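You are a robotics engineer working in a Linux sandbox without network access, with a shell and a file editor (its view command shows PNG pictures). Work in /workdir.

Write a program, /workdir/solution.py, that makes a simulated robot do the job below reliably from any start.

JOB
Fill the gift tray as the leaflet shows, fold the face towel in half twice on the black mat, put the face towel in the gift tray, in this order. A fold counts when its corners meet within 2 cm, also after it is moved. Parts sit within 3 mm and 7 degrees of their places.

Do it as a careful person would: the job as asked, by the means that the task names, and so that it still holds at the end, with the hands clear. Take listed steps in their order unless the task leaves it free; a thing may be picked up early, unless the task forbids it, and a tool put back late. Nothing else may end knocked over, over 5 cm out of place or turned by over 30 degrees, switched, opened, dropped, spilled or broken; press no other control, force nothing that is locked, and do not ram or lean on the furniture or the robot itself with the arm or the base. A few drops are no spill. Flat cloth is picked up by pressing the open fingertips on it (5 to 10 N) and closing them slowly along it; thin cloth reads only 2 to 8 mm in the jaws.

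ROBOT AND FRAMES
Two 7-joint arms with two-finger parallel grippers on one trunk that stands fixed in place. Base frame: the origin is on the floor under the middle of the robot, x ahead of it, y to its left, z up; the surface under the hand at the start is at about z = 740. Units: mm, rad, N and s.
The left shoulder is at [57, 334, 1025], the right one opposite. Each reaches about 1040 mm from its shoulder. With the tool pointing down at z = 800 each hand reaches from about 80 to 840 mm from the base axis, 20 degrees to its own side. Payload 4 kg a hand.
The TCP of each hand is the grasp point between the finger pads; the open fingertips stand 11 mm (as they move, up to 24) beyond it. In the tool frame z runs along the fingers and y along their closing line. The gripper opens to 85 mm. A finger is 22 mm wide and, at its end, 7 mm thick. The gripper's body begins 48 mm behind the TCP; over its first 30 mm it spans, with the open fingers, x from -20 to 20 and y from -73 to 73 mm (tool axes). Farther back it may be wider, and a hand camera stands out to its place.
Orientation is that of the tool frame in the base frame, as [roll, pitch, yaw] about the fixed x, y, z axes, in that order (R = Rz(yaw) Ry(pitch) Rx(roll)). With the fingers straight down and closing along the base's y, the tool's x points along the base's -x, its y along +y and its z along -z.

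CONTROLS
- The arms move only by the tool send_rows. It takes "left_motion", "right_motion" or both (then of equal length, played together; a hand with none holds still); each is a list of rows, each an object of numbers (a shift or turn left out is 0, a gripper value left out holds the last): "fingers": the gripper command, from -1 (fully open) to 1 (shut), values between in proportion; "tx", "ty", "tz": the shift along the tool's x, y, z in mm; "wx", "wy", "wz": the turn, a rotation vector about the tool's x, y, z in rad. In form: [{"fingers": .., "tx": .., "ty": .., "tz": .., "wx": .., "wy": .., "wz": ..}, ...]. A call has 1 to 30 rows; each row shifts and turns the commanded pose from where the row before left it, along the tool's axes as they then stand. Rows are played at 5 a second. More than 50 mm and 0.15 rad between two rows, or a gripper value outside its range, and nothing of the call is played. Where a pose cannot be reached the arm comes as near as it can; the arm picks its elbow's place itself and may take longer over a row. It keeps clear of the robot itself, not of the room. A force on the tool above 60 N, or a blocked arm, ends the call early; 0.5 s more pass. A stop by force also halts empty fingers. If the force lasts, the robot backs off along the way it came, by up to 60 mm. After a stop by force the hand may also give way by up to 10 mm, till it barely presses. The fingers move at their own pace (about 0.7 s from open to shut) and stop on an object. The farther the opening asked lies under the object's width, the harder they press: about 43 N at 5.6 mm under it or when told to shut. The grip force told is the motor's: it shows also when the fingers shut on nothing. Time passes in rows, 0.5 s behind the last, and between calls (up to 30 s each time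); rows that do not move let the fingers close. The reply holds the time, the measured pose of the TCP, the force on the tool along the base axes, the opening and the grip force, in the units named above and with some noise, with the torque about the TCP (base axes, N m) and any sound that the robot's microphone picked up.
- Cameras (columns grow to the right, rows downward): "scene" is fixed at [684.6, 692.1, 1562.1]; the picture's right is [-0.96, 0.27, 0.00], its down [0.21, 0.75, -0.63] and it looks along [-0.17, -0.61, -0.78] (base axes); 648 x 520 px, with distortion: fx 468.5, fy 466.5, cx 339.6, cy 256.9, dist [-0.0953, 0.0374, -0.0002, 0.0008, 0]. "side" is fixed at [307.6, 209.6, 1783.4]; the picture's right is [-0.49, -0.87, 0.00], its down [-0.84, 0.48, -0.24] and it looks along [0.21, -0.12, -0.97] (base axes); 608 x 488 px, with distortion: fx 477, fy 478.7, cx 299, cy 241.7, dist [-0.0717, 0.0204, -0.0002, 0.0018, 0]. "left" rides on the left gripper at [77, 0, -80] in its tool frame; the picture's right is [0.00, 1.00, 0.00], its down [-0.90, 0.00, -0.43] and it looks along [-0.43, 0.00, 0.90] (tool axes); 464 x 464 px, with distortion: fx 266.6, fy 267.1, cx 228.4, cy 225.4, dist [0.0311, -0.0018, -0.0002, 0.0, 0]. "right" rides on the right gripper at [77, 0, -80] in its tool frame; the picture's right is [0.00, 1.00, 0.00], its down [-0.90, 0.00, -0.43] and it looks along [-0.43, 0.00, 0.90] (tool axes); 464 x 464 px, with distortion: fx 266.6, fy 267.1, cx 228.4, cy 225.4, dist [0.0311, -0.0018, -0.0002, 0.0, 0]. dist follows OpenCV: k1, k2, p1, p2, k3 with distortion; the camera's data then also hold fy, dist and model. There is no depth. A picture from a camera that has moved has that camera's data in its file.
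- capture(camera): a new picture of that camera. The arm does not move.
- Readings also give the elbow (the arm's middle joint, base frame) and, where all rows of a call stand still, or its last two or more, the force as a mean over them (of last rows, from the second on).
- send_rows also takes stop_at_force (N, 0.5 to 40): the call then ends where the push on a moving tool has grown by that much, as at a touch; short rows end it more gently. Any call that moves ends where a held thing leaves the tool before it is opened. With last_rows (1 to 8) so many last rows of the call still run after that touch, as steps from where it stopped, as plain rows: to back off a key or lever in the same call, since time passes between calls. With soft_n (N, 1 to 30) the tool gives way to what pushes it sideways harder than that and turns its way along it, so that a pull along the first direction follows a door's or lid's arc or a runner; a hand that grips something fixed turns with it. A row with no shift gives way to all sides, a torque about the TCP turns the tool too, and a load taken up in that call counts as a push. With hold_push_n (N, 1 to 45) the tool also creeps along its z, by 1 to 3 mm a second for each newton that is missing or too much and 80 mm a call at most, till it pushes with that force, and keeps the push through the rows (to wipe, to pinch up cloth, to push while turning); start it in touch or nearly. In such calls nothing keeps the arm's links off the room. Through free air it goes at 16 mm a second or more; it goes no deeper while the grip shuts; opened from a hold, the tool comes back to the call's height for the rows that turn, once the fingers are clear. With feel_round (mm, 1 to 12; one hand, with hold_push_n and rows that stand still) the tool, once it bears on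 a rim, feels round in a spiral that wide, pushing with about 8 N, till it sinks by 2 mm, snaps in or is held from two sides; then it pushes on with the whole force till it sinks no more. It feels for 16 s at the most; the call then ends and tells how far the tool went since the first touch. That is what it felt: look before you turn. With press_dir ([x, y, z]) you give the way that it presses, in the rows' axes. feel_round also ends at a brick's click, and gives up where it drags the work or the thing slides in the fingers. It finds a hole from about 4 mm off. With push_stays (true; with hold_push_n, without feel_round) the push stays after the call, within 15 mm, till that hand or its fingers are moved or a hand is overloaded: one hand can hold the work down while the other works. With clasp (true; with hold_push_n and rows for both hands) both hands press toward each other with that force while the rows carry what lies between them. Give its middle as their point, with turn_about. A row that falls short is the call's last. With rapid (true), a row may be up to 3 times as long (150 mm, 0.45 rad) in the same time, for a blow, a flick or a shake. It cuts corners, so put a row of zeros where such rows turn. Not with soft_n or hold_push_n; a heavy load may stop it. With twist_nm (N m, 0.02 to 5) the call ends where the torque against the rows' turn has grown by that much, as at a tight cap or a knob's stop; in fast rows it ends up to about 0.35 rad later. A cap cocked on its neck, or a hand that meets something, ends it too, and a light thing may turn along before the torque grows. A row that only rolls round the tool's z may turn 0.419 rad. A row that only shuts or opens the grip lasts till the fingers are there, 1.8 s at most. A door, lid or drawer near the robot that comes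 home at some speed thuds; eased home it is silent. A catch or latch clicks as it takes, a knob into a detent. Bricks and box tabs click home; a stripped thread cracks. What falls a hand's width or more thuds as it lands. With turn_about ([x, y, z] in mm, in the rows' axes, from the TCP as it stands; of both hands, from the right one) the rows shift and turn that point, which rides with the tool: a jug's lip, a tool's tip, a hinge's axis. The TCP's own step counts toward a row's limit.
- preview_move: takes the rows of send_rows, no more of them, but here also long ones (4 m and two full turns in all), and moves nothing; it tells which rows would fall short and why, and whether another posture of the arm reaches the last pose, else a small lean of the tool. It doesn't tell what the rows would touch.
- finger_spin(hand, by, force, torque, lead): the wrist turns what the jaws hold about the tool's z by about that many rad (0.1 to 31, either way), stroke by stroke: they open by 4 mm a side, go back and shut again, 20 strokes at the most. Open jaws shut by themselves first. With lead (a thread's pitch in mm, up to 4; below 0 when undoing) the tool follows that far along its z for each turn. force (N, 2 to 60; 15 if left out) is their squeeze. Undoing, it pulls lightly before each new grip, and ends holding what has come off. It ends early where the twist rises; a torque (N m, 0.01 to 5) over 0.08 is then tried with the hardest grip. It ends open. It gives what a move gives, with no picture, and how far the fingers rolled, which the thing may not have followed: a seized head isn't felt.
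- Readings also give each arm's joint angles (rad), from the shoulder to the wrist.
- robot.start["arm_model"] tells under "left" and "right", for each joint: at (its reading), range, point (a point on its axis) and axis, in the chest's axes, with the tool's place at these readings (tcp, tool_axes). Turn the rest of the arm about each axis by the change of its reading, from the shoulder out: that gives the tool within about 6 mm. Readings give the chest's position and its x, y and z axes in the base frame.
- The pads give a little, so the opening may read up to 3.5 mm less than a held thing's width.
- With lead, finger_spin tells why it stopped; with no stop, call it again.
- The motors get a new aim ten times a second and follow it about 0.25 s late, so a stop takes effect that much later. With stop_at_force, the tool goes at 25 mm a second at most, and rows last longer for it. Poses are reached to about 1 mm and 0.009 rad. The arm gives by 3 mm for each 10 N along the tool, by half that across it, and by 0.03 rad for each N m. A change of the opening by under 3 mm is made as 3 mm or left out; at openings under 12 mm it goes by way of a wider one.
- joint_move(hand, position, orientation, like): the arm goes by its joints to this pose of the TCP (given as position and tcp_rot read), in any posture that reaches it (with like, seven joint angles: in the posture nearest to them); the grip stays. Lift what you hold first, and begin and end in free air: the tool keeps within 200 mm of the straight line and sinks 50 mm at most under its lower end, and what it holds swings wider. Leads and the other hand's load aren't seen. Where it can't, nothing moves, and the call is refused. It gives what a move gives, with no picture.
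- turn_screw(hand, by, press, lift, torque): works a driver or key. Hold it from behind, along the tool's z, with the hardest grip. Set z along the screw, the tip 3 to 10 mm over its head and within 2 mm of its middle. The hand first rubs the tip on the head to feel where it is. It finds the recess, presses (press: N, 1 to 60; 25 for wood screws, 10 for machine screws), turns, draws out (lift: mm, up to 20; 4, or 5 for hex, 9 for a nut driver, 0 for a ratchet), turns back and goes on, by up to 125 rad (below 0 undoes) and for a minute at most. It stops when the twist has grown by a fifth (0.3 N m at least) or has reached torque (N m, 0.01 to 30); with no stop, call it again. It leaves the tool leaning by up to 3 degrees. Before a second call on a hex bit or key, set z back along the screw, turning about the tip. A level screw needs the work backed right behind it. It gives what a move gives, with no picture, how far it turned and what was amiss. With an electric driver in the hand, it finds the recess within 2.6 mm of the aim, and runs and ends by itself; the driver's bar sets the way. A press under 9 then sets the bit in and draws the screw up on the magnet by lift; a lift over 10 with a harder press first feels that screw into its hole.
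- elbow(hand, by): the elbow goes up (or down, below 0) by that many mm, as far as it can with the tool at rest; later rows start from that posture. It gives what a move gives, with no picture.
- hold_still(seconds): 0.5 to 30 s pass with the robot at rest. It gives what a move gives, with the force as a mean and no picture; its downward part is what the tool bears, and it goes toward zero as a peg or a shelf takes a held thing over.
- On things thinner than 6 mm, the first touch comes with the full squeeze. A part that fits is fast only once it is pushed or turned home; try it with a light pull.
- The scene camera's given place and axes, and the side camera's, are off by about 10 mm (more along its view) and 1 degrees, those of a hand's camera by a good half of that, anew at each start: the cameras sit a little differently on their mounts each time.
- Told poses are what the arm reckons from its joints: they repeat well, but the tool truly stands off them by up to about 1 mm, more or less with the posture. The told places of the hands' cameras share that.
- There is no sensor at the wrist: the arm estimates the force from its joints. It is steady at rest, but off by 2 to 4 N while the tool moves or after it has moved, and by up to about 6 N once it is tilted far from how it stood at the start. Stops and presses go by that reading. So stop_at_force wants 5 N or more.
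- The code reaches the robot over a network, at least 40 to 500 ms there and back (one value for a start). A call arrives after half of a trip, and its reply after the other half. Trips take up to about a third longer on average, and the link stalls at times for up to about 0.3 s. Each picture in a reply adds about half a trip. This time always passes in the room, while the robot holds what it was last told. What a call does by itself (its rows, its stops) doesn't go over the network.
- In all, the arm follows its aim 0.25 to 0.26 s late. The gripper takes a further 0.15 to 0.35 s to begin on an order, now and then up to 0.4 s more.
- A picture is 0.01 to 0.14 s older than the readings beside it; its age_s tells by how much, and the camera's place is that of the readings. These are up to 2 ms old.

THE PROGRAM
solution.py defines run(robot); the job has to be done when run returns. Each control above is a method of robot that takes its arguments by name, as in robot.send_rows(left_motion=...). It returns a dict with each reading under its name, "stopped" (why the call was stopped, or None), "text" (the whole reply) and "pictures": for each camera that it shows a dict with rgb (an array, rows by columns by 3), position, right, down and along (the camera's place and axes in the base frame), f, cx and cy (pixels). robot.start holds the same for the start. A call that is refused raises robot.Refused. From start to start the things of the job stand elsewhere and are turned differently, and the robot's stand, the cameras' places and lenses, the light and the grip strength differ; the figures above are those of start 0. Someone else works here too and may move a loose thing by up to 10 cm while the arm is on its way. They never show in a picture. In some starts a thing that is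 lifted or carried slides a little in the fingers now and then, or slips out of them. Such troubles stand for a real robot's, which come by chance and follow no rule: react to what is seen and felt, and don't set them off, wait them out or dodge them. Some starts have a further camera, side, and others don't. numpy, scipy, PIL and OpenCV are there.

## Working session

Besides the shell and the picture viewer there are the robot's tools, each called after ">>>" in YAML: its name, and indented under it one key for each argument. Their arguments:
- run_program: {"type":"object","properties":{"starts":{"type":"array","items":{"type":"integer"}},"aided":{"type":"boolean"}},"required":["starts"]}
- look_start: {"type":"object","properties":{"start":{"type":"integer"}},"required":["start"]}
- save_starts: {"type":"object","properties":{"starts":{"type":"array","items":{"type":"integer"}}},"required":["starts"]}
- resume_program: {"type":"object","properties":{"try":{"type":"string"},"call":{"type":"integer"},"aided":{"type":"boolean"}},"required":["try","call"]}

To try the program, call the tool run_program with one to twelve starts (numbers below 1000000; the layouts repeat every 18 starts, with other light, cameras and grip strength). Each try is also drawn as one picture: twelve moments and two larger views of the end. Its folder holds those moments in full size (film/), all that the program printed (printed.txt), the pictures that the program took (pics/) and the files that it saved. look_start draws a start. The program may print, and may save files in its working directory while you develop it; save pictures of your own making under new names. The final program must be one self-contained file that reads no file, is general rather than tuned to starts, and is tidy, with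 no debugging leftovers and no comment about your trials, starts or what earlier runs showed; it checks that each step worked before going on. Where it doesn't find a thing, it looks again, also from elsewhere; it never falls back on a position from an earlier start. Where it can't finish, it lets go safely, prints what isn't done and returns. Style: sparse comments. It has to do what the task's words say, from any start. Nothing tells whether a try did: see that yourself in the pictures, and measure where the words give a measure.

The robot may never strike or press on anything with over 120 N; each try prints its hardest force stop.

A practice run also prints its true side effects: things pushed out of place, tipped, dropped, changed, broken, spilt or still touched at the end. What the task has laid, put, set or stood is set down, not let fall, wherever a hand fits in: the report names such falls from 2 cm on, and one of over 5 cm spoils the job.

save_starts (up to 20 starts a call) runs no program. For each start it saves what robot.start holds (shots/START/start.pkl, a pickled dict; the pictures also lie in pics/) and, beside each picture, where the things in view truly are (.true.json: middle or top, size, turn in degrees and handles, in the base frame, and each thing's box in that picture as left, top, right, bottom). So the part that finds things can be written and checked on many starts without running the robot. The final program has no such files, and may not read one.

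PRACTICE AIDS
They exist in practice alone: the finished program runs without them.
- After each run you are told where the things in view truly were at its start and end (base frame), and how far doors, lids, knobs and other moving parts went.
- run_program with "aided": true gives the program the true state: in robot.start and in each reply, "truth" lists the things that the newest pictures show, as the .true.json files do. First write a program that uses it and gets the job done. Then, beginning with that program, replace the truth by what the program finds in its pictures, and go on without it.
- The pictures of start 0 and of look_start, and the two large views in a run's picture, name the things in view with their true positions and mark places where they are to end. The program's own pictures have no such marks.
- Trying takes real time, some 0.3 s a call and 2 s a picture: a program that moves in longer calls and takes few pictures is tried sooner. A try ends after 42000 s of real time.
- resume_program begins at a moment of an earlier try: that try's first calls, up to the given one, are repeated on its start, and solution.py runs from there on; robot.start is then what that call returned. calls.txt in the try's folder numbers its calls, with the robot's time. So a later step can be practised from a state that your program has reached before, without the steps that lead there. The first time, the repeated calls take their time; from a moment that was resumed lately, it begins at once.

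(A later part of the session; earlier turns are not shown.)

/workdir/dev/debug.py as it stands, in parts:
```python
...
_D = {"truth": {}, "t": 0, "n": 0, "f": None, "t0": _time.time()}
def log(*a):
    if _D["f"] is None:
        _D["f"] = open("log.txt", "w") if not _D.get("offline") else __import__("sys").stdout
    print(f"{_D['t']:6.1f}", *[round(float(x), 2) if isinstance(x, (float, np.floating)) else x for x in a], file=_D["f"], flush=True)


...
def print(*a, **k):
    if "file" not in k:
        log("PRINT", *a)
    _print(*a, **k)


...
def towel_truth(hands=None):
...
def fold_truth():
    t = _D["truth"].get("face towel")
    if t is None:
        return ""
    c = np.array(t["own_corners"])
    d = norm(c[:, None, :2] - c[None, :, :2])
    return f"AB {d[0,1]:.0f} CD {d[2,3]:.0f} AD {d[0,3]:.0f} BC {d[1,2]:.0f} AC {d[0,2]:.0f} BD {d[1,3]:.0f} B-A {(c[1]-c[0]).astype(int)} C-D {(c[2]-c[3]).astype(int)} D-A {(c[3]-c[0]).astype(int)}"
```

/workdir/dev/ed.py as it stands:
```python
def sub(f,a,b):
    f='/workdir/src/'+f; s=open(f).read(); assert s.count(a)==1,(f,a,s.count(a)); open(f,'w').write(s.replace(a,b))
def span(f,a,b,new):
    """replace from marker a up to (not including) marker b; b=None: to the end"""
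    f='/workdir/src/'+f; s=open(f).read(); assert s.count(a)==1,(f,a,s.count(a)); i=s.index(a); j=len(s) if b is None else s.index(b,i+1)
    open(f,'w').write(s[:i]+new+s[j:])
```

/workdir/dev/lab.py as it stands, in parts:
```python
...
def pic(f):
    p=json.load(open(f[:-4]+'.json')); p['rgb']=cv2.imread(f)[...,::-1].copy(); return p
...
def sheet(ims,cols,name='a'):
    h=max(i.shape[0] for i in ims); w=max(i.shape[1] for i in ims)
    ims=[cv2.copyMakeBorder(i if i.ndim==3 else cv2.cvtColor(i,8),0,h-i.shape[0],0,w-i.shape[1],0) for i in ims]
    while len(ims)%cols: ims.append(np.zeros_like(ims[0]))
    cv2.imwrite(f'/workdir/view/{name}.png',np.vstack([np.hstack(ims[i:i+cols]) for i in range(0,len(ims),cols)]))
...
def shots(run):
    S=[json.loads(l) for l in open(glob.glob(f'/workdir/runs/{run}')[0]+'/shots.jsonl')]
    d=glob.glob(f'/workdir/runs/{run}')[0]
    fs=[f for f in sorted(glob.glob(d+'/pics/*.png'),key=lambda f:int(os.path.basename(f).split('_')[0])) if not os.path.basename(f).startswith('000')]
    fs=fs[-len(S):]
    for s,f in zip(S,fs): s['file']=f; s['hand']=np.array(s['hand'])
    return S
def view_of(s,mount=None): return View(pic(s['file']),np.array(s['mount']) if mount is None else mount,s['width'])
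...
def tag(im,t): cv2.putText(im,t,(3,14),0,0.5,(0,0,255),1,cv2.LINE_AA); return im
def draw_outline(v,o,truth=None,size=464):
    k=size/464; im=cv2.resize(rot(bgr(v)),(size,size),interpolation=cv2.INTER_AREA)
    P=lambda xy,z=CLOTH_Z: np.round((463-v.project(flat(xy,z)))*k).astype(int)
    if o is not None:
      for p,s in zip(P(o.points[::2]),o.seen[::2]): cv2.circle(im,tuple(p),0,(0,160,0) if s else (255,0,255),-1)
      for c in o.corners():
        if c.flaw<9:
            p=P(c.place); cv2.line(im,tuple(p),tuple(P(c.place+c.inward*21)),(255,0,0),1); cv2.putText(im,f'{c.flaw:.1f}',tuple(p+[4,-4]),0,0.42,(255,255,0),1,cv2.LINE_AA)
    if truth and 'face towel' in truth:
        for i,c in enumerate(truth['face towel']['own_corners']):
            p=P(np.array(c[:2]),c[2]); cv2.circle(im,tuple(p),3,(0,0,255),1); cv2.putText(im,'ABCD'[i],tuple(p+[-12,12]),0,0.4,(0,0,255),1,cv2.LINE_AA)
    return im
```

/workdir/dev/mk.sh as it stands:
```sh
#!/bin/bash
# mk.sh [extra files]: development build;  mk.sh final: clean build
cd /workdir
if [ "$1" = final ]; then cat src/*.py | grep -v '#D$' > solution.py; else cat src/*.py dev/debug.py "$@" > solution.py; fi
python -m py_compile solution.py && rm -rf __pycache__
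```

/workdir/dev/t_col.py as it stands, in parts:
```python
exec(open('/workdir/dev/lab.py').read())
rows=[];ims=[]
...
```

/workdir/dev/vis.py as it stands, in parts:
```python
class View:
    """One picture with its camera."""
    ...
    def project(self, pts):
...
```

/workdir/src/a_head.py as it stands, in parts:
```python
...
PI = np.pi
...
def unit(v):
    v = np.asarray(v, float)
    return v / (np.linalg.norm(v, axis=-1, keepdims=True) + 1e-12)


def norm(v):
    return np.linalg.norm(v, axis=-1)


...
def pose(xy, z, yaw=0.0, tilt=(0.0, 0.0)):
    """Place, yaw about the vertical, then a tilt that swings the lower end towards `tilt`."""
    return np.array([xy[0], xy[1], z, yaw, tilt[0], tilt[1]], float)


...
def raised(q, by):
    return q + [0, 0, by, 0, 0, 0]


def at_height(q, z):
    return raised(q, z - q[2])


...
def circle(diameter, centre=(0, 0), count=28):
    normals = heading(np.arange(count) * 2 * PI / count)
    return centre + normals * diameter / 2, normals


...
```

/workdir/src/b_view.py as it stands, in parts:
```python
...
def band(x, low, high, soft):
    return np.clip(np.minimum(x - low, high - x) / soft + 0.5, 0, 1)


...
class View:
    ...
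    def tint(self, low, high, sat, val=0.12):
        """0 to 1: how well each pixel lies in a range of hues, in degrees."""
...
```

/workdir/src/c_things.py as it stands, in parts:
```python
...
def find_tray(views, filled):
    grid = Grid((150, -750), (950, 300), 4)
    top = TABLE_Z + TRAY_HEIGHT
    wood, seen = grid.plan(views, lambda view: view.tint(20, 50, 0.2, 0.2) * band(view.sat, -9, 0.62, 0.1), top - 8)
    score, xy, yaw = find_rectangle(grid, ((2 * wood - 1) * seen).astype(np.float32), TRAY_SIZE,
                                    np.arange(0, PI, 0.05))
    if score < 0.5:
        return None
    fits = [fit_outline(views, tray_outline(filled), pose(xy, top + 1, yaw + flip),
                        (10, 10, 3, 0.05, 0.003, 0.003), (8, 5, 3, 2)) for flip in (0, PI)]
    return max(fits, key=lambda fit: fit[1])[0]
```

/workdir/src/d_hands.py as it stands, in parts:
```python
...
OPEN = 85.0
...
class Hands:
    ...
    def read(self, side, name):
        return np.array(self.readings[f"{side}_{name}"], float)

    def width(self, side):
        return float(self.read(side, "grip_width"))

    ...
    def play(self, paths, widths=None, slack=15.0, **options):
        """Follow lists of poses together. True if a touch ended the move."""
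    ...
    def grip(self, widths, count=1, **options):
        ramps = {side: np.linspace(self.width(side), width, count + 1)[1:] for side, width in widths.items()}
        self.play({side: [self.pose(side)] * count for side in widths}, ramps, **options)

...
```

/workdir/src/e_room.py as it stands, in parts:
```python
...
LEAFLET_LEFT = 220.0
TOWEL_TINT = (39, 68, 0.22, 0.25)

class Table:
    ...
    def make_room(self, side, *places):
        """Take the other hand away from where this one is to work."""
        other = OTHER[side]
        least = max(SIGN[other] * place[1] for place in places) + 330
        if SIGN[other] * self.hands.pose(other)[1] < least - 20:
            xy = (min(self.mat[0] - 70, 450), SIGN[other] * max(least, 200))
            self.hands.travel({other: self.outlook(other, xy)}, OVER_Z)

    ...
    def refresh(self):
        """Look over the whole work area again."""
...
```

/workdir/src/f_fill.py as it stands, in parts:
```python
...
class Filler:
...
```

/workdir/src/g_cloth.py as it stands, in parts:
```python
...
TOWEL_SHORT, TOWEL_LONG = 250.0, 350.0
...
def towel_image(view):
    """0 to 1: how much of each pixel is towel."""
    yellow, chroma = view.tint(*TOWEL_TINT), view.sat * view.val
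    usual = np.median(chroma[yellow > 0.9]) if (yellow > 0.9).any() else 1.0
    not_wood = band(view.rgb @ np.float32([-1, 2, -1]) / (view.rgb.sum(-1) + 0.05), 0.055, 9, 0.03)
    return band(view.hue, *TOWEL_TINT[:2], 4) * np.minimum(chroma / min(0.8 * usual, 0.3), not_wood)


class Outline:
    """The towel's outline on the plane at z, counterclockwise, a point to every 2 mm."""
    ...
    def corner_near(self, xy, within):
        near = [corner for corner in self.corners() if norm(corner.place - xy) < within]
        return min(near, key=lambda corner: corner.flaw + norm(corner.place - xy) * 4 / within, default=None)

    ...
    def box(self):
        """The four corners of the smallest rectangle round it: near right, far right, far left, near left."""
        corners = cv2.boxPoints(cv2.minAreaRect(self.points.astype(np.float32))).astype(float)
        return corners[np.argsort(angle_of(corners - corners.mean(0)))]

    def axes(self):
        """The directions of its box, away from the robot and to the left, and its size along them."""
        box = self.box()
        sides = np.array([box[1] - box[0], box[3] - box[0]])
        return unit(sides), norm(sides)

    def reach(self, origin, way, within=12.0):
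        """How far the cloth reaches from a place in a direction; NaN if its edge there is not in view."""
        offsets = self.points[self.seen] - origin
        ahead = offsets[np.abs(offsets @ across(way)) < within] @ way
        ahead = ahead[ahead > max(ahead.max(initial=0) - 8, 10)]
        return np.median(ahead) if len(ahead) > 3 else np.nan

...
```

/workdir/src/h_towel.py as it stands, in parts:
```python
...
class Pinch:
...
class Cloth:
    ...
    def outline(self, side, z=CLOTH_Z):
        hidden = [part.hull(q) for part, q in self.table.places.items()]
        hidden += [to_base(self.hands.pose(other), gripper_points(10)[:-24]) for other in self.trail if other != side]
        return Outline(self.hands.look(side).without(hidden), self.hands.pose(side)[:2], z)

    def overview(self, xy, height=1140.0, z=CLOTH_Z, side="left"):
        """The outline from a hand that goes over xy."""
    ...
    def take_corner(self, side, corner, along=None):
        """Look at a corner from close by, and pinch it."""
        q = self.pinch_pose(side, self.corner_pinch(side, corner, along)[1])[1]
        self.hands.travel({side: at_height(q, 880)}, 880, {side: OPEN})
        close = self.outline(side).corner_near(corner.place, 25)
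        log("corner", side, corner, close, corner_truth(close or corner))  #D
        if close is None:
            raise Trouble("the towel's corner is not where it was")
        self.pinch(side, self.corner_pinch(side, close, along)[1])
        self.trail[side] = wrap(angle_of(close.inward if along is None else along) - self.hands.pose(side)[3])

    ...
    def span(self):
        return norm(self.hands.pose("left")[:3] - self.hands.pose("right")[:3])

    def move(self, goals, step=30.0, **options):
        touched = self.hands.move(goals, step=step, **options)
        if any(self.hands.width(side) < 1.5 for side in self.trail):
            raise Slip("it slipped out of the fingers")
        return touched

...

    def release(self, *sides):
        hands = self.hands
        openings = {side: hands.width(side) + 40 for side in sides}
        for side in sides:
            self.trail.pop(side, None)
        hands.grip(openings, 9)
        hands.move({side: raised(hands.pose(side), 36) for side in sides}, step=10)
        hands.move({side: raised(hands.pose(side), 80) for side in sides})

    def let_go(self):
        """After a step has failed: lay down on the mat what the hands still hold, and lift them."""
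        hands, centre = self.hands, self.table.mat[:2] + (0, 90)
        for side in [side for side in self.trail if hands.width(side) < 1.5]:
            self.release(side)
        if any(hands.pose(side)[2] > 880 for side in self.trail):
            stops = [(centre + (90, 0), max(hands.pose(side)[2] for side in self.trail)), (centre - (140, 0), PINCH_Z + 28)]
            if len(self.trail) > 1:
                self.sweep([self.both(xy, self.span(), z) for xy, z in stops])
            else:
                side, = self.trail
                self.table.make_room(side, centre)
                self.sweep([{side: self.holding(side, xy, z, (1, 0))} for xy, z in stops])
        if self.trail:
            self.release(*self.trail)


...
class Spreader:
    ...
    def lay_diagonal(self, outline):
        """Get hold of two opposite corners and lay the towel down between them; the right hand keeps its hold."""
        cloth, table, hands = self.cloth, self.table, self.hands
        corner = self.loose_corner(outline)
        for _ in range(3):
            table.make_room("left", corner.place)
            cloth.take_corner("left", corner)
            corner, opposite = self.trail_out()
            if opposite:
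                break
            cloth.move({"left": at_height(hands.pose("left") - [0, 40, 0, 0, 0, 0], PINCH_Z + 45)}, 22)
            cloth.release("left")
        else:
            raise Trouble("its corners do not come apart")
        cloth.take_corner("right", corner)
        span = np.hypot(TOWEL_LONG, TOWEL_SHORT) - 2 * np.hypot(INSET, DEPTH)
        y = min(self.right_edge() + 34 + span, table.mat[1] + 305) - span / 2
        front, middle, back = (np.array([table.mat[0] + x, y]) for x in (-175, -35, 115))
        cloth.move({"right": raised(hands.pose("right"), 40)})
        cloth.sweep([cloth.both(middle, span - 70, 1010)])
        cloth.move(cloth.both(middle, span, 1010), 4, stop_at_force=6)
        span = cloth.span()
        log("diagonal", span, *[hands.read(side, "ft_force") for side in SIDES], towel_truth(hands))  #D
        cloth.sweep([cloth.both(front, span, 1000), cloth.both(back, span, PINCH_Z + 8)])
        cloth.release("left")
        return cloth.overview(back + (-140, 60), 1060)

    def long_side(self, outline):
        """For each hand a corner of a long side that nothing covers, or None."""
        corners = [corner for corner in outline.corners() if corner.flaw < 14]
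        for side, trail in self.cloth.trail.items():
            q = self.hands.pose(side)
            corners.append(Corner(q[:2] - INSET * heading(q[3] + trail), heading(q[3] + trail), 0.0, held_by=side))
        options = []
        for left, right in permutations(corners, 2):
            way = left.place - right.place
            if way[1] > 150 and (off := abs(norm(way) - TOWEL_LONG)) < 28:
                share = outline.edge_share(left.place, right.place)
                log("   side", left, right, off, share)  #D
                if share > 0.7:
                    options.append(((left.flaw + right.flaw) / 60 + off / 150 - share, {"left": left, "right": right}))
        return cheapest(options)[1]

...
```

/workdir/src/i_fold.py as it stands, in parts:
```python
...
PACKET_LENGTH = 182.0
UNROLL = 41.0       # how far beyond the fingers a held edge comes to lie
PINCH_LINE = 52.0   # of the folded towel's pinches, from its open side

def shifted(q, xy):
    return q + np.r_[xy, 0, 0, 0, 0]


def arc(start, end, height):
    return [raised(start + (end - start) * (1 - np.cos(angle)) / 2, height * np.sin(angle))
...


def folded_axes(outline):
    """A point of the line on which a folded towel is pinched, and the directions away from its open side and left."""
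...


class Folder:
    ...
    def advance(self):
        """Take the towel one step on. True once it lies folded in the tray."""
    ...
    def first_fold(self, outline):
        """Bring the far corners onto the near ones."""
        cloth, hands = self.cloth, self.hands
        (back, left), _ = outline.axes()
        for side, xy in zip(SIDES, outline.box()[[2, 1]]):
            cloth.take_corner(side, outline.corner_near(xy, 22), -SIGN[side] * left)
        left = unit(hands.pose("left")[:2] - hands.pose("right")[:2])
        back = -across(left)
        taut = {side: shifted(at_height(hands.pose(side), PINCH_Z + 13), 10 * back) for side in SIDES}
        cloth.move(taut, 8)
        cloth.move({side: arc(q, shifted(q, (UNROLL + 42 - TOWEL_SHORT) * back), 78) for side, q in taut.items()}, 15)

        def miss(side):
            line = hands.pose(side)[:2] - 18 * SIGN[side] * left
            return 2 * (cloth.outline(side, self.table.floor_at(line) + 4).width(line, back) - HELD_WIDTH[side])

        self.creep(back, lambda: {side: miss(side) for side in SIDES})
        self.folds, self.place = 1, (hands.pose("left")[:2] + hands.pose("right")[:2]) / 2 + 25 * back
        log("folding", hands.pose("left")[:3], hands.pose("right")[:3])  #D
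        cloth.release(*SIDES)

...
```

View /workdir/view/a.png

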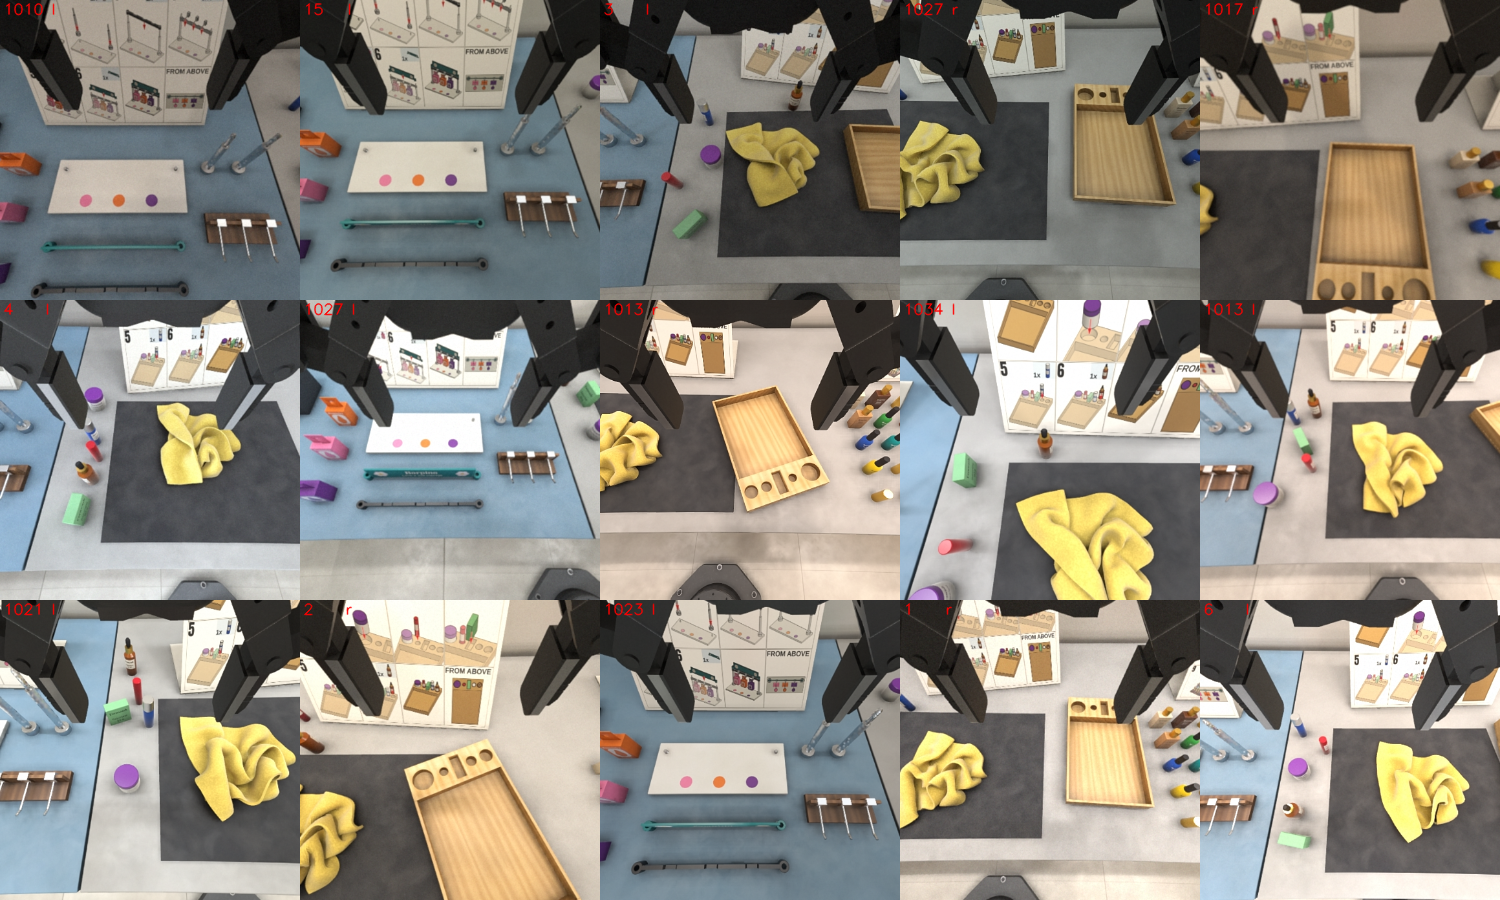

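```bash
cd /workdir && cat > dev/t_at.py <<'E'
# t_at.py RUN:t,t,t ... : crops round the towel with true corners
exec(open('/workdir/dev/lab.py').read())
size=int(os.environ.get('SZ',380)); cols=int(os.environ.get('COLS',4)); span=float(os.environ.get('SPAN',260))
ims=[]
for arg in sys.argv[1:]:
    run,_,sel=arg.partition(':'); S=shots(run)
    for t in sel.split(','):
        side=t[-1] if t[-1] in 'lrs' else 'lrs'; t=float(t.rstrip('lrs'))
        s=min((s for s in S if s['side'][0] in side),key=lambda s:abs(s['t']-t)); v=View(pic(s['file']),np.array(s['mount']),s['width'])
        tw=s['truth']['face towel']; C=np.array(tw['own_corners'],float); c=(C.mean(0)+tw['centre'])/2
        uv=v.project(c); n=min(span*v.lens[0,0]/((c-v.eye)@v.axes[2]),460); k=size/n; sg=1 if s['side']=='scene' else -1
        uv=np.clip(uv,n/2,np.array(v.val.shape[::-1])-n/2)
        M=np.array([[sg*k,0,size/2-sg*k*uv[0]],[0,sg*k,size/2-sg*k*uv[1]]])
        im=cv2.warpAffine(cv2.imread(s['file']),M,(size,size),flags=cv2.INTER_CUBIC)
        for i,p in enumerate(v.project(C)):
            p=np.round(M@np.r_[p,1]).astype(int); cv2.circle(im,tuple(p),2,(0,0,255),-1); cv2.putText(im,'ABCD'[i],tuple(p+[3,-3]),0,0.4,(255,0,0),1,cv2.LINE_AA)
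        ims.append(tag(im,f"{run.split('start')[-1]} {s['t']:.0f}{s['side'][0]}"))
sheet(ims,cols); print(len(ims))
E
SZ=390 python dev/t_at.py 021_start7:1924s,1929,1934,1943,1399s,1404,1407,1420 021_start5:707s,711,716,727 021_start3:594s,599,606,621
```

```text
16
```

View /workdir/view/a.png

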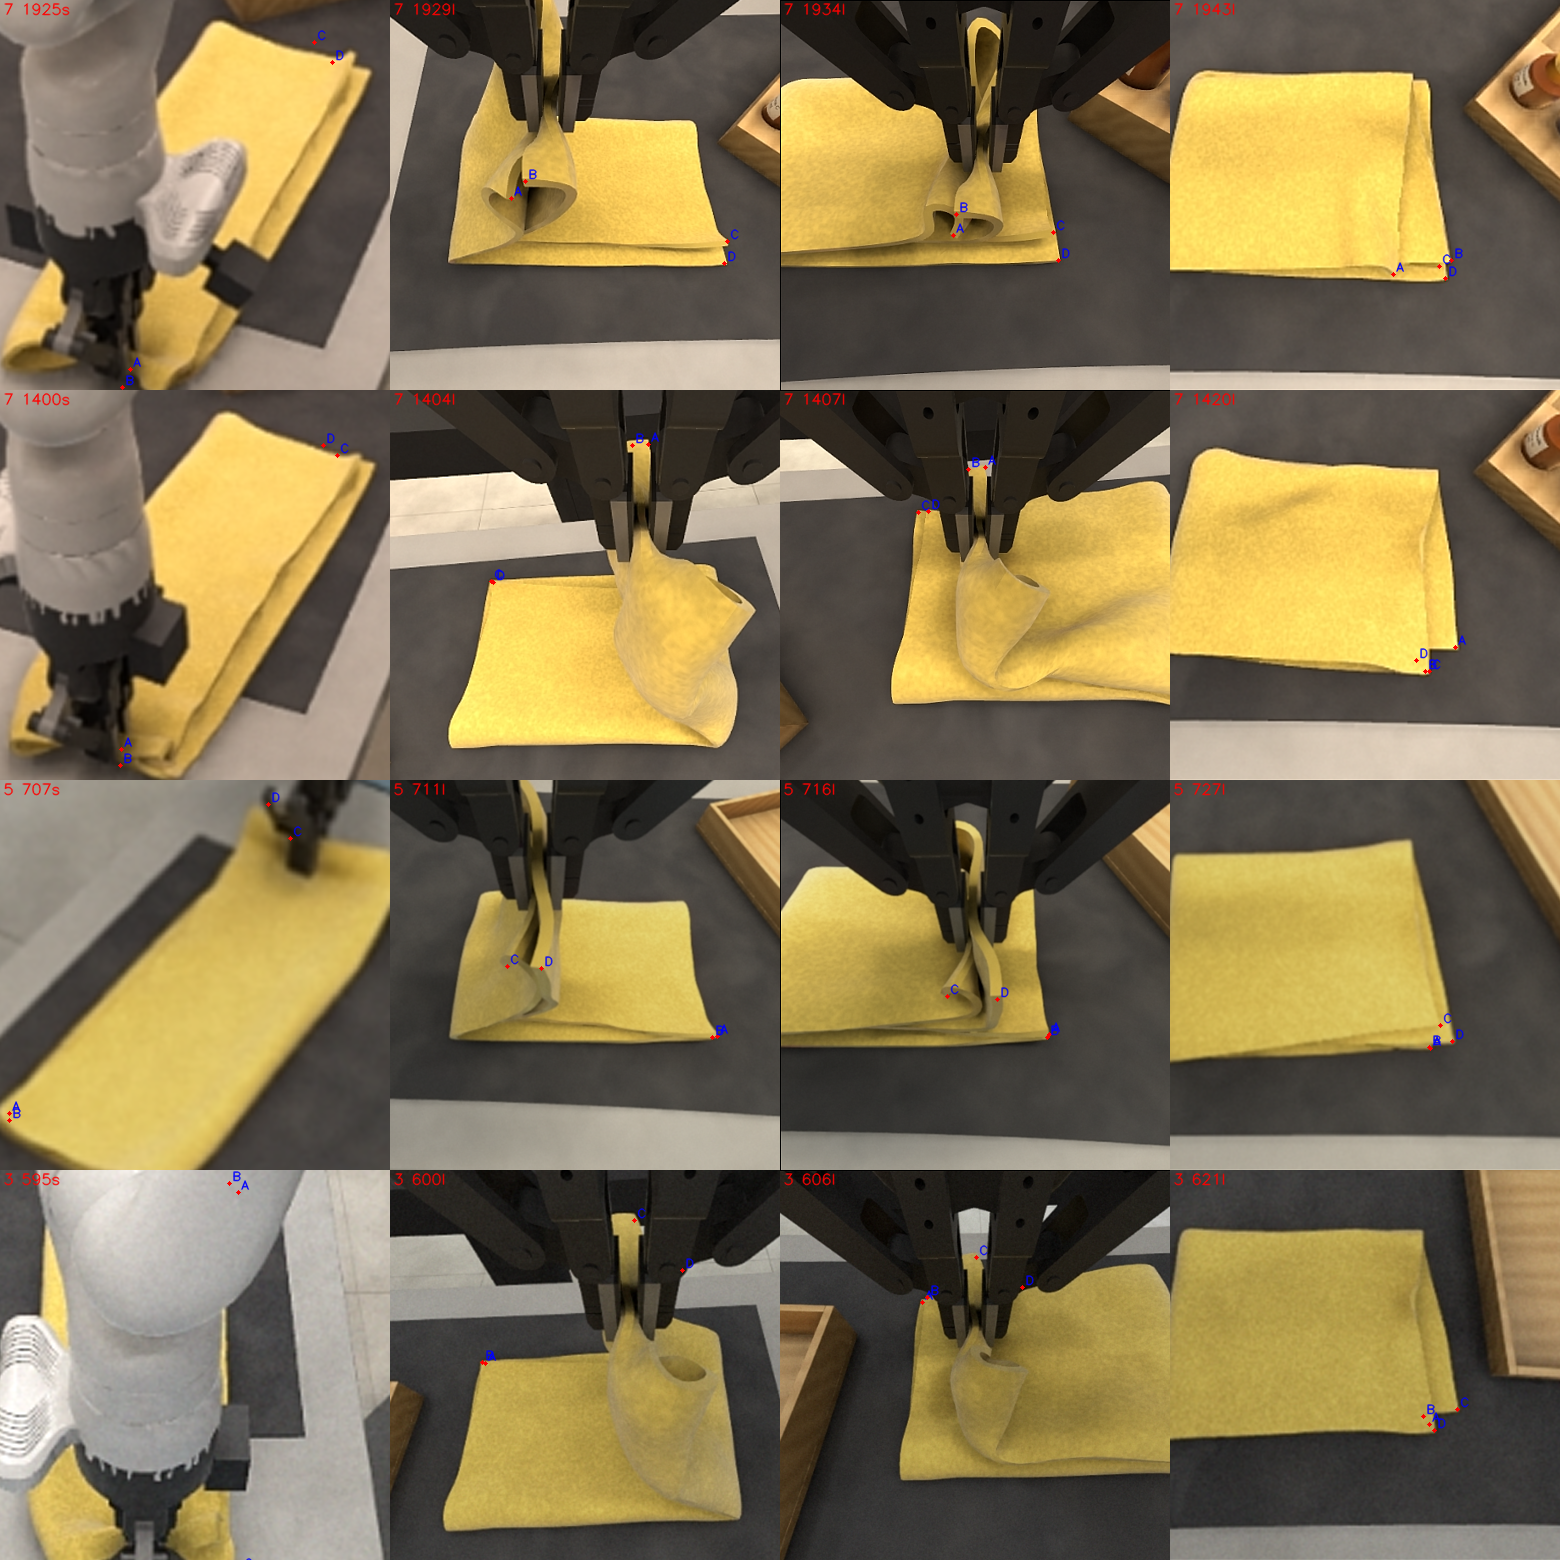

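```bash
cd /workdir && python - <<'E'
exec(open('/workdir/dev/ed.py').read())
sub('e_room.py','TOWEL_TINT = (39, 68, 0.22, 0.25)','TOWEL_TINT = (39, 80, 0.22, 0.25)')
sub('g_cloth.py','''    not_wood = band(view.rgb @ np.float32([-1, 2, -1]) / (view.rgb.sum(-1) + 0.05), 0.055, 9, 0.03)
''','''    not_wood = band(1 - view.rgb[..., 2] / (view.rgb[..., 1] + 1e-3), 0.32, 9, 0.06)
''')
sub('c_things.py','view.tint(20, 50, 0.2, 0.2) * band(view.sat, -9, 0.62, 0.1)','view.tint(20, 70, 0.17, 0.2) * band(view.sat, -9, 0.62, 0.1)')
E
cat > dev/t_ov.py <<'E'
# t_ov.py RUN:t,t,t ... : outlines
exec(open('/workdir/dev/lab.py').read())
size=int(os.environ.get('SZ',380)); cols=int(os.environ.get('COLS',4))
ims=[]
for arg in sys.argv[1:]:
    run,_,sel=arg.partition(':'); S=shots(run)
    for t in sel.split(','):
        s=min((s for s in S if s['side']!='scene'),key=lambda s:abs(s['t']-float(t))); v=view_of(s)
        try: o=Outline(v,s['hand'][:2])
        except Trouble: o=None
        ims.append(tag(draw_outline(v,o,s['truth'],size),f"{run.split('start')[-1]} {s['t']:.0f}{s['side'][0]}"))
sheet(ims,cols); print(len(ims))
E
grep -E "overview|side |PRINT|corner " runs/021_start6/log.txt | awk '$1<1100' | cut -c1-200; SZ=390 python dev/t_ov.py 021_start3:457.8,470.3 021_start5:412.2,424.7,441.7,555.8,591.7 021_start6:565.5,1145.9,2029.7,2405 021_start7:567.5
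```

```text
 387.5 overview 33511.68 [[486, -49], [702, 47], [620, 232], [404, 137]] [<651,169 @-150 f1.5>, <403,132 @-13 f3.8>, <524,-29 @74 f13.6>, <629,89 @125 f34.5>, <461,17 @68 f37.2>] TRUE [[448,63,745],[5
 391.1 corner left <651,169 @-150 f1.5> <649,169 @-151 f0.7> nearest C off [-0.  2.] z 746.0
 417.3 corner right <515,101 @102 f1.2> <513,99 @101 f2.2> nearest A off [-1. -5.] z 745.0
 460.1 overview 54315.52 [[443, -32], [665, -40], [679, 367], [457, 375]] [<450,227 @-14 f1.2>, <486,83 @10 f1.2>, <654,371 @-100 f2.1>] TRUE [[630,-53,753],[487,83,750],[656,370,743],[451,225,745]] o
 460.1    side <450,227 @-14 f1.2> <640,-61 @90 f0.0> 5.43 1.0
 460.1    side <654,371 @-100 f2.1> <486,83 @10 f1.2> 16.4 0.11
 464.9 corner left <450,227 @-14 f1.2> <448,228 @-13 f1.4> nearest D off [-3.  3.] z 745.0
 511.1 overview 52335.36 [[391, -90], [651, -83], [641, 284], [381, 277]] [<381,265 @-40 f2.3>, <397,-88 @44 f8.4>, <539,7 @-146 f9.7>, <395,-81 @5 f10.0>, <590,271 @22 f11.3>] TRUE [[394,-88,745],[64
 511.1    side <381,265 @-40 f2.3> <397,-88 @44 f8.4> 3.53 0.99
 511.1    side <381,265 @-40 f2.3> <395,-81 @5 f10.0> 2.84 1.0
 511.1    side <381,265 @-40 f2.3> <546,-14 @133 f12.2> 25.41 0.05
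 511.1    side <600,195 @106 f12.1> <397,-88 @44 f8.4> 2.13 0.03
 511.1    side <600,195 @106 f12.1> <395,-81 @5 f10.0> 5.64 0.03
 511.1    side <598,173 @-119 f13.8> <397,-88 @44 f8.4> 20.91 0.03
 511.1    side <598,173 @-119 f13.8> <395,-81 @5 f10.0> 24.23 0.03
 515.0 corner left <381,265 @-40 f2.3> <381,267 @-40 f2.0> nearest D off [-3.  6.] z 745.0
 526.4 corner right <397,-88 @44 f8.4> <392,-91 @50 f2.0> nearest A off [-2. -3.] z 745.0
 565.5 overview 36645.12 [[388, -80], [650, -75], [643, 288], [381, 283]] [<637,287 @-132 f1.3>, <381,279 @-45 f1.6>, <397,-74 @42 f5.0>, <521,187 @172 f8.7>, <463,-43 @102 f11.9>] TRUE [[385,-70,745]
 565.5    side <637,287 @-132 f1.3> <463,-43 @102 f11.9> 22.38 0.03
 565.5    side <381,279 @-45 f1.6> <397,-74 @42 f5.0> 3.63 0.98
 565.5    side <381,279 @-45 f1.6> <463,-43 @102 f11.9> 17.65 0.22
 565.5    side <381,279 @-45 f1.6> <455,-56 @-91 f12.3> 6.64 0.32
 565.5    side <613,232 @94 f13.4> <397,-74 @42 f5.0> 24.2 0.03
 565.5    side <613,232 @94 f13.4> <455,-56 @-91 f12.3> 21.53 0.02
 569.7 corner left <381,279 @-45 f1.6> <381,280 @-44 f2.2> nearest D off [-2.  6.] z 745.0
 582.7 corner right <397,-74 @42 f5.0> <383,-77 @44 f3.0> nearest A off [-1. -5.] z 745.0
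 623.1 overview 25519.36 [[455, -286], [661, -321], [685, -180], [479, -145]] [<665,-298 @139 f7.3>, <503,-152 @-67 f8.7>, <668,-178 @-149 f11.3>, <675,-202 @-167 f14.2>, <475,-206 @-3 f18.0>] TRUE [[
 628.4 overview 61795.84 [[380, -73], [641, -81], [649, 167], [388, 176]] [<645,168 @-134 f0.7>, <382,-71 @41 f1.3>, <636,-81 @131 f2.5>] TRUE [[383,-71,745],[635,-78,745],[638,280,745],[386,274,745]]
 628.4    side <645,168 @-134 f0.7> <382,-71 @41 f1.3> 5.34 0.07
 639.9 corner left <382,-71 @41 f1.3> <384,-72 @41 f5.7> nearest A off [ 1. -1.] z 745.0
 671.6 corner right <605,125 @115 f1.2> <606,123 @122 f5.8> nearest C off [ 3. -5.] z 748.0
 707.1 overview 55836.16 [[455, -36], [671, -38], [675, 369], [459, 371]] [<455,214 @-8 f1.1>, <458,95 @5 f1.4>, <657,370 @-103 f9.0>] TRUE [[657,368,745],[457,212,745],[634,-53,750],[461,96,745]] ope
 707.1    side <455,214 @-8 f1.1> <641,-59 @90 f0.0> 19.8 0.88
 707.1    side <657,370 @-103 f9.0> <458,95 @5 f1.4> 11.02 0.17
 712.0 corner left <455,214 @-8 f1.1> <453,215 @-8 f1.2> nearest B off [-4.  3.] z 745.0
 748.8 overview 79381.76 [[381, -79], [645, -82], [648, 280], [385, 282]] [<639,281 @-131 f3.3>, <383,276 @-44 f3.5>, <379,-72 @40 f5.8>, <624,4 @117 f8.1>, <389,-10 @57 f8.9>] TRUE [[637,276,745],[38
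 748.8    side <383,276 @-44 f3.5> <379,-72 @40 f5.8> 1.89 0.99
 748.8    side <383,276 @-44 f3.5> <624,4 @117 f8.1> 13.25 0.04
 752.9 corner left <383,276 @-44 f3.5> <385,273 @-41 f4.5> nearest B off [-1.  4.] z 745.0
 764.2 corner right <379,-72 @40 f5.8> <380,-79 @46 f2.1> nearest C off [-2. -6.] z 752.0
 804.6 overview 26188.8 [[455, -289], [666, -316], [685, -172], [473, -145]] [<668,-299 @143 f6.9>, <497,-150 @-61 f7.1>, <660,-176 @-122 f8.3>, <677,-199 @-161 f9.9>] TRUE [[635,283,748],[386,273,745
 808.9 overview 61130.24 [[384, -73], [644, -76], [647, 167], [387, 170]] [<645,167 @-134 f0.6>, <385,-73 @45 f1.3>, <641,-77 @133 f3.2>] TRUE [[635,283,748],[386,273,745],[386,-68,751],[638,-73,749]]
 808.9    side <645,167 @-134 f0.6> <385,-73 @45 f1.3> 3.67 0.08
 814.6 corner left <641,-77 @133 f3.2> <642,-72 @134 f1.3> nearest D off [4. 1.] z 749.0
 841.9 corner right <528,95 @116 f1.0> <526,92 @115 f3.1> nearest B off [-0. -7.] z 745.0
 879.1 overview 53704.96 [[452, -39], [668, -42], [674, 369], [458, 372]] [<483,230 @-13 f0.6>, <450,79 @12 f1.8>, <653,373 @-97 f4.1>] TRUE [[452,79,745],[631,-53,753],[484,228,745],[645,365,757]] op
 879.1    side <483,230 @-13 f0.6> <640,-61 @90 f0.0> 18.87 0.18
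 879.1    side <653,373 @-97 f4.1> <450,79 @12 f1.8> 7.32 0.99
 889.6 corner left <653,373 @-97 f4.1> <646,376 @-92 f5.8> nearest D off [ 1. 11.] z 757.0
 904.7 corner right <450,79 @12 f1.8> <450,76 @12 f1.2> nearest A off [-2. -3.] z 745.0
 944.7 overview 30195.2 [[384, -81], [650, -81], [650, 279], [384, 279]] [<639,280 @-131 f2.4>, <386,270 @-44 f2.8>, <394,-76 @30 f5.0>, <508,177 @89 f6.3>, <503,220 @162 f9.8>] TRUE [[385,-71,745],[6
 944.7    side <386,270 @-44 f2.8> <394,-76 @30 f5.0> 3.92 0.98
 948.7 corner left <386,270 @-44 f2.8> <386,271 @-45 f3.8> nearest D off [-1.  7.] z 745.0
 962.0 corner right <394,-76 @30 f5.0> <382,-81 @46 f3.5> nearest A off [-1. -7.] z 745.0
1003.9 overview 25676.8 [[391, -85], [633, -76], [619, 288], [378, 280]] [<377,280 @-44 f4.2>, <405,-74 @38 f10.3>, <493,184 @155 f10.4>, <499,229 @159 f12.2>, <403,10 @10 f13.4>] TRUE [[388,-69,745],
1003.9    side <377,280 @-44 f4.2> <405,-74 @38 f10.3> 5.6 0.96
1008.0 corner left <377,280 @-44 f4.2> <379,280 @-45 f1.3> nearest D off [-3.  5.] z 746.0
1020.2 PRINT face towel: the fingers did not get hold of the towel
1030.8 overview 65696.0 [[390, -81], [652, -73], [640, 288], [378, 280]] [<381,278 @-44 f1.7>, <633,289 @-129 f2.4>, <643,173 @140 f4.5>, <648,126 @147 f4.6>, <392,-72 @13 f9.0>] TRUE [[388,-69,745],[
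1030.8    side <381,278 @-44 f1.7> <392,-72 @13 f9.0> 0.88 0.98
1030.8    side <381,278 @-44 f1.7> <459,-42 @-99 f9.4> 20.64 0.26
1030.8    side <633,289 @-129 f2.4> <459,-42 @-99 f9.4> 23.76 0.03
1030.8    side <633,289 @-129 f2.4> <618,-74 @174 f13.9> 12.98 0.51
1030.8    side <643,173 @140 f4.5> <392,-72 @13 f9.0> 0.69 0.03
1030.8    side <648,126 @147 f4.6> <392,-72 @13 f9.0> 26.14 0.03
1034.8 corner left <381,278 @-44 f1.7> <382,281 @-47 f1.7> nearest D off [-1.  4.] z 746.0
1051.9 corner right <392,-72 @13 f9.0> <384,-76 @46 f3.1> nearest A off [-2. -6.] z 745.0
1089.2 overview 91237.12 [[384, -80], [647, -81], [649, 281], [386, 282]] [<638,-82 @130 f1.7>, <639,281 @-131 f1.9>, <386,282 @-47 f3.0>, <386,-72 @44 f4.3>] TRUE [[386,-70,745],[636,-80,745],[639,27
1093.0 corner left <639,281 @-131 f1.9> <638,283 @-130 f1.4> nearest C off [-1.  5.] z 746.0
12
```

View /workdir/view/a.png

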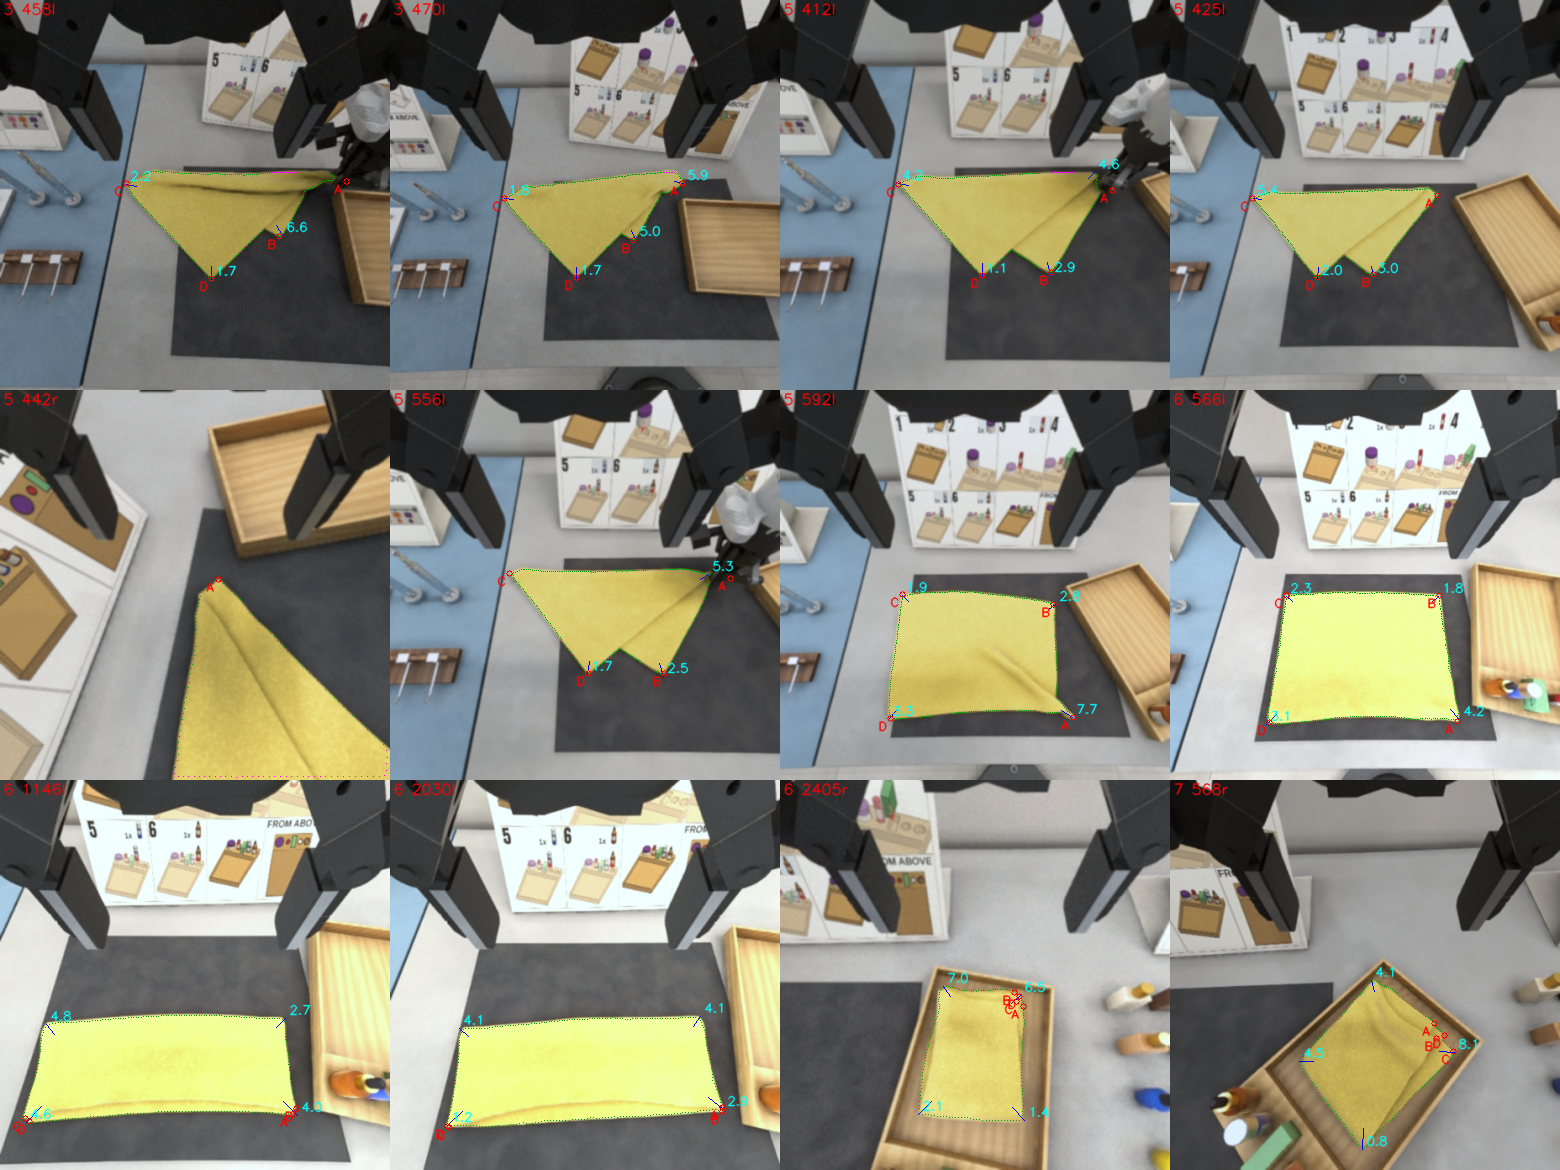

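```bash
cd /workdir && python - <<'E'
exec(open('/workdir/dev/ed.py').read())
sub('h_towel.py','close = self.outline(side).corner_near(corner.place, 25)','close = self.outline(side).corner_near(corner.place, 35)')
sub('h_towel.py','''            if way[1] > 150 and (off := abs(norm(way) - TOWEL_LONG)) < 28:
''','''            off = abs(norm(way) - TOWEL_LONG + 20 * bool(right.held_by))
            if way[1] > 150 and off < (45 if right.held_by else 28):
''')
span('h_towel.py','    def release(self, *sides):','    def let_go(self):','''    def release(self, *sides, towards=(0.0, 0.0)):
        """Open the fingers. With `towards` the hands move that way, so that no finger pushes the cloth back."""
        hands = self.hands
        for side in sides:
            self.trail.pop(side, None)
        shares = np.arange(1, 10) / 9
        hands.play({side: [shifted(hands.pose(side), 24 * share * np.asarray(towards)) for share in shares] for side in sides},
                   {side: hands.width(side) + 40 * shares for side in sides})
        hands.move({side: shifted(raised(hands.pose(side), 36), 20 * np.asarray(towards)) for side in sides}, step=10)
        hands.move({side: raised(hands.pose(side), 80) for side in sides})

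''')
sub('i_fold.py','''def shifted(q, xy):
    return q + np.r_[xy, 0, 0, 0, 0]


''','')
sub('a_head.py','''def at_height(q, z):''','''def shifted(q, xy):
    return q + np.r_[xy, 0, 0, 0, 0]


def at_height(q, z):''')
sub('i_fold.py','arc(q, shifted(q, (UNROLL + 42 - TOWEL_SHORT) * back), 78)','arc(q, shifted(q, (UNROLL + 42 - TOWEL_SHORT) * back - LEAD * left), 78)')
sub('i_fold.py','UNROLL = 41.0 ','LEAD = 10.0\nUNROLL = 41.0 ')
sub('i_fold.py','''        cloth.release("left")

    def put_in_tray''','''        cloth.release("left", towards=-left)

    def put_in_tray''')
E
cat > dev/x_carry.py <<'E'

import os as _os
START = int(_os.getcwd().split("start")[-1]) if "start" in _os.getcwd() else 0


def trial(self, kind):
    cloth, hands, table = self.cloth, self.hands, self.table
    packet = cloth.overview(self.place + (40, 0), 1010, 758, "left")
    self.place = packet.centre
    log("BEFORE", kind, packet.axes()[1], fold_truth())
    line, back, left = folded_axes(packet)
    middle = packet.box().mean(0)
    corner = line - PINCH_LINE * back - packet.reach(line, -left) * left
    diag = unit(back + left)
    pinch = {"end": Pinch(line - (packet.reach(line, -left) - 22) * left, -back, 56.0, 5, 0.28 * left),
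             "long": Pinch(middle, left, 75.0, 5),
             "long50": Pinch(middle, left, 54.0, 5),
             "short": Pinch(middle, -back, 75.0, 5),
             "diag": Pinch(middle, unit(corner - middle), 70.0, 5),
             "tip": Pinch(corner + 42 * diag, -diag, 56.0, 5)}[kind]
    side = "right" if kind == "end" else "left"
    table.make_room(side, pinch.place, packet.centre)
    cloth.pinch(side, pinch)
    log("   pinched", towel_truth(hands), fold_truth())
    start = hands.pose(side)
    if kind in ("end", "tip"):
        way = left if kind == "end" else diag
        up = [shifted(raised(start, 150 * np.sin(angle)), 130 * (1 - np.cos(angle)) * way) for angle in (0.4, 0.8, 1.2)]
        cloth.move({side: up + [shifted(raised(start, 280), 110 * way)]}, 20)
        log("   hanging", hands.width(side), towel_truth(hands), fold_truth())
        cloth.move({side: [shifted(raised(start, 175), 110 * way)] + [shifted(raised(start, 16 + 135 * np.cos(a)), 136 * (1 - np.sin(a)) * way) for a in np.linspace(0.3, PI / 2, 5)]}, 14)
        log("   laid", hands.read(side, "ft_force"), towel_truth(hands), fold_truth())
        cloth.release(side, towards=-left if kind == "end" else (0, 0))
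    else:
        cloth.move({side: raised(start, 160)}, 14)
        log("   hanging", hands.width(side), towel_truth(hands), fold_truth())
        cloth.move({side: raised(start, 70)}, 20)
        cloth.move({side: raised(start, 6)}, 6)
        log("   laid", hands.read(side, "ft_force"), towel_truth(hands), fold_truth())
        cloth.trail.clear()
        hands.grip({side: min(pinch.opening + 8, OPEN)}, 14)
        hands.move({side: raised(hands.pose(side), 36)}, step=10)
        hands.move({side: raised(hands.pose(side), 80)})


def _finish(self):
    self.table.refresh()
    self.table.cloth = np.zeros((0, 2))
    t0 = _D["t"]
    while self.folds < 2:
        if _D["t"] > t0 + 420:
            return
        try:
            self.advance()
        except Trouble as trouble:
            print("face towel:", trouble)
            self.cloth.let_go()
    kinds = ["long", "short", "diag", "tip", "long50", "end"]
    kind = kinds[START % 6]
    for k in range(3):
        try:
            trial(self, kind)
        except Trouble as trouble:
            print("trial:", trouble)
            self.cloth.release(*self.cloth.trail)
    packet = self.cloth.overview(self.place + (40, 0), 1010, 758, "left")
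    log("BEFORE", "-", packet.axes()[1], fold_truth())


Folder.finish = _finish
_advance = Filler.advance
def _adv(self, part, unsure):
    if _D["t"] > 800:
        self.table.filled.append(part)
        return
    return _advance(self, part, unsure)
Filler.advance = _adv
E
dev/mk.sh dev/x_carry.py
```

```text
(no output)
```

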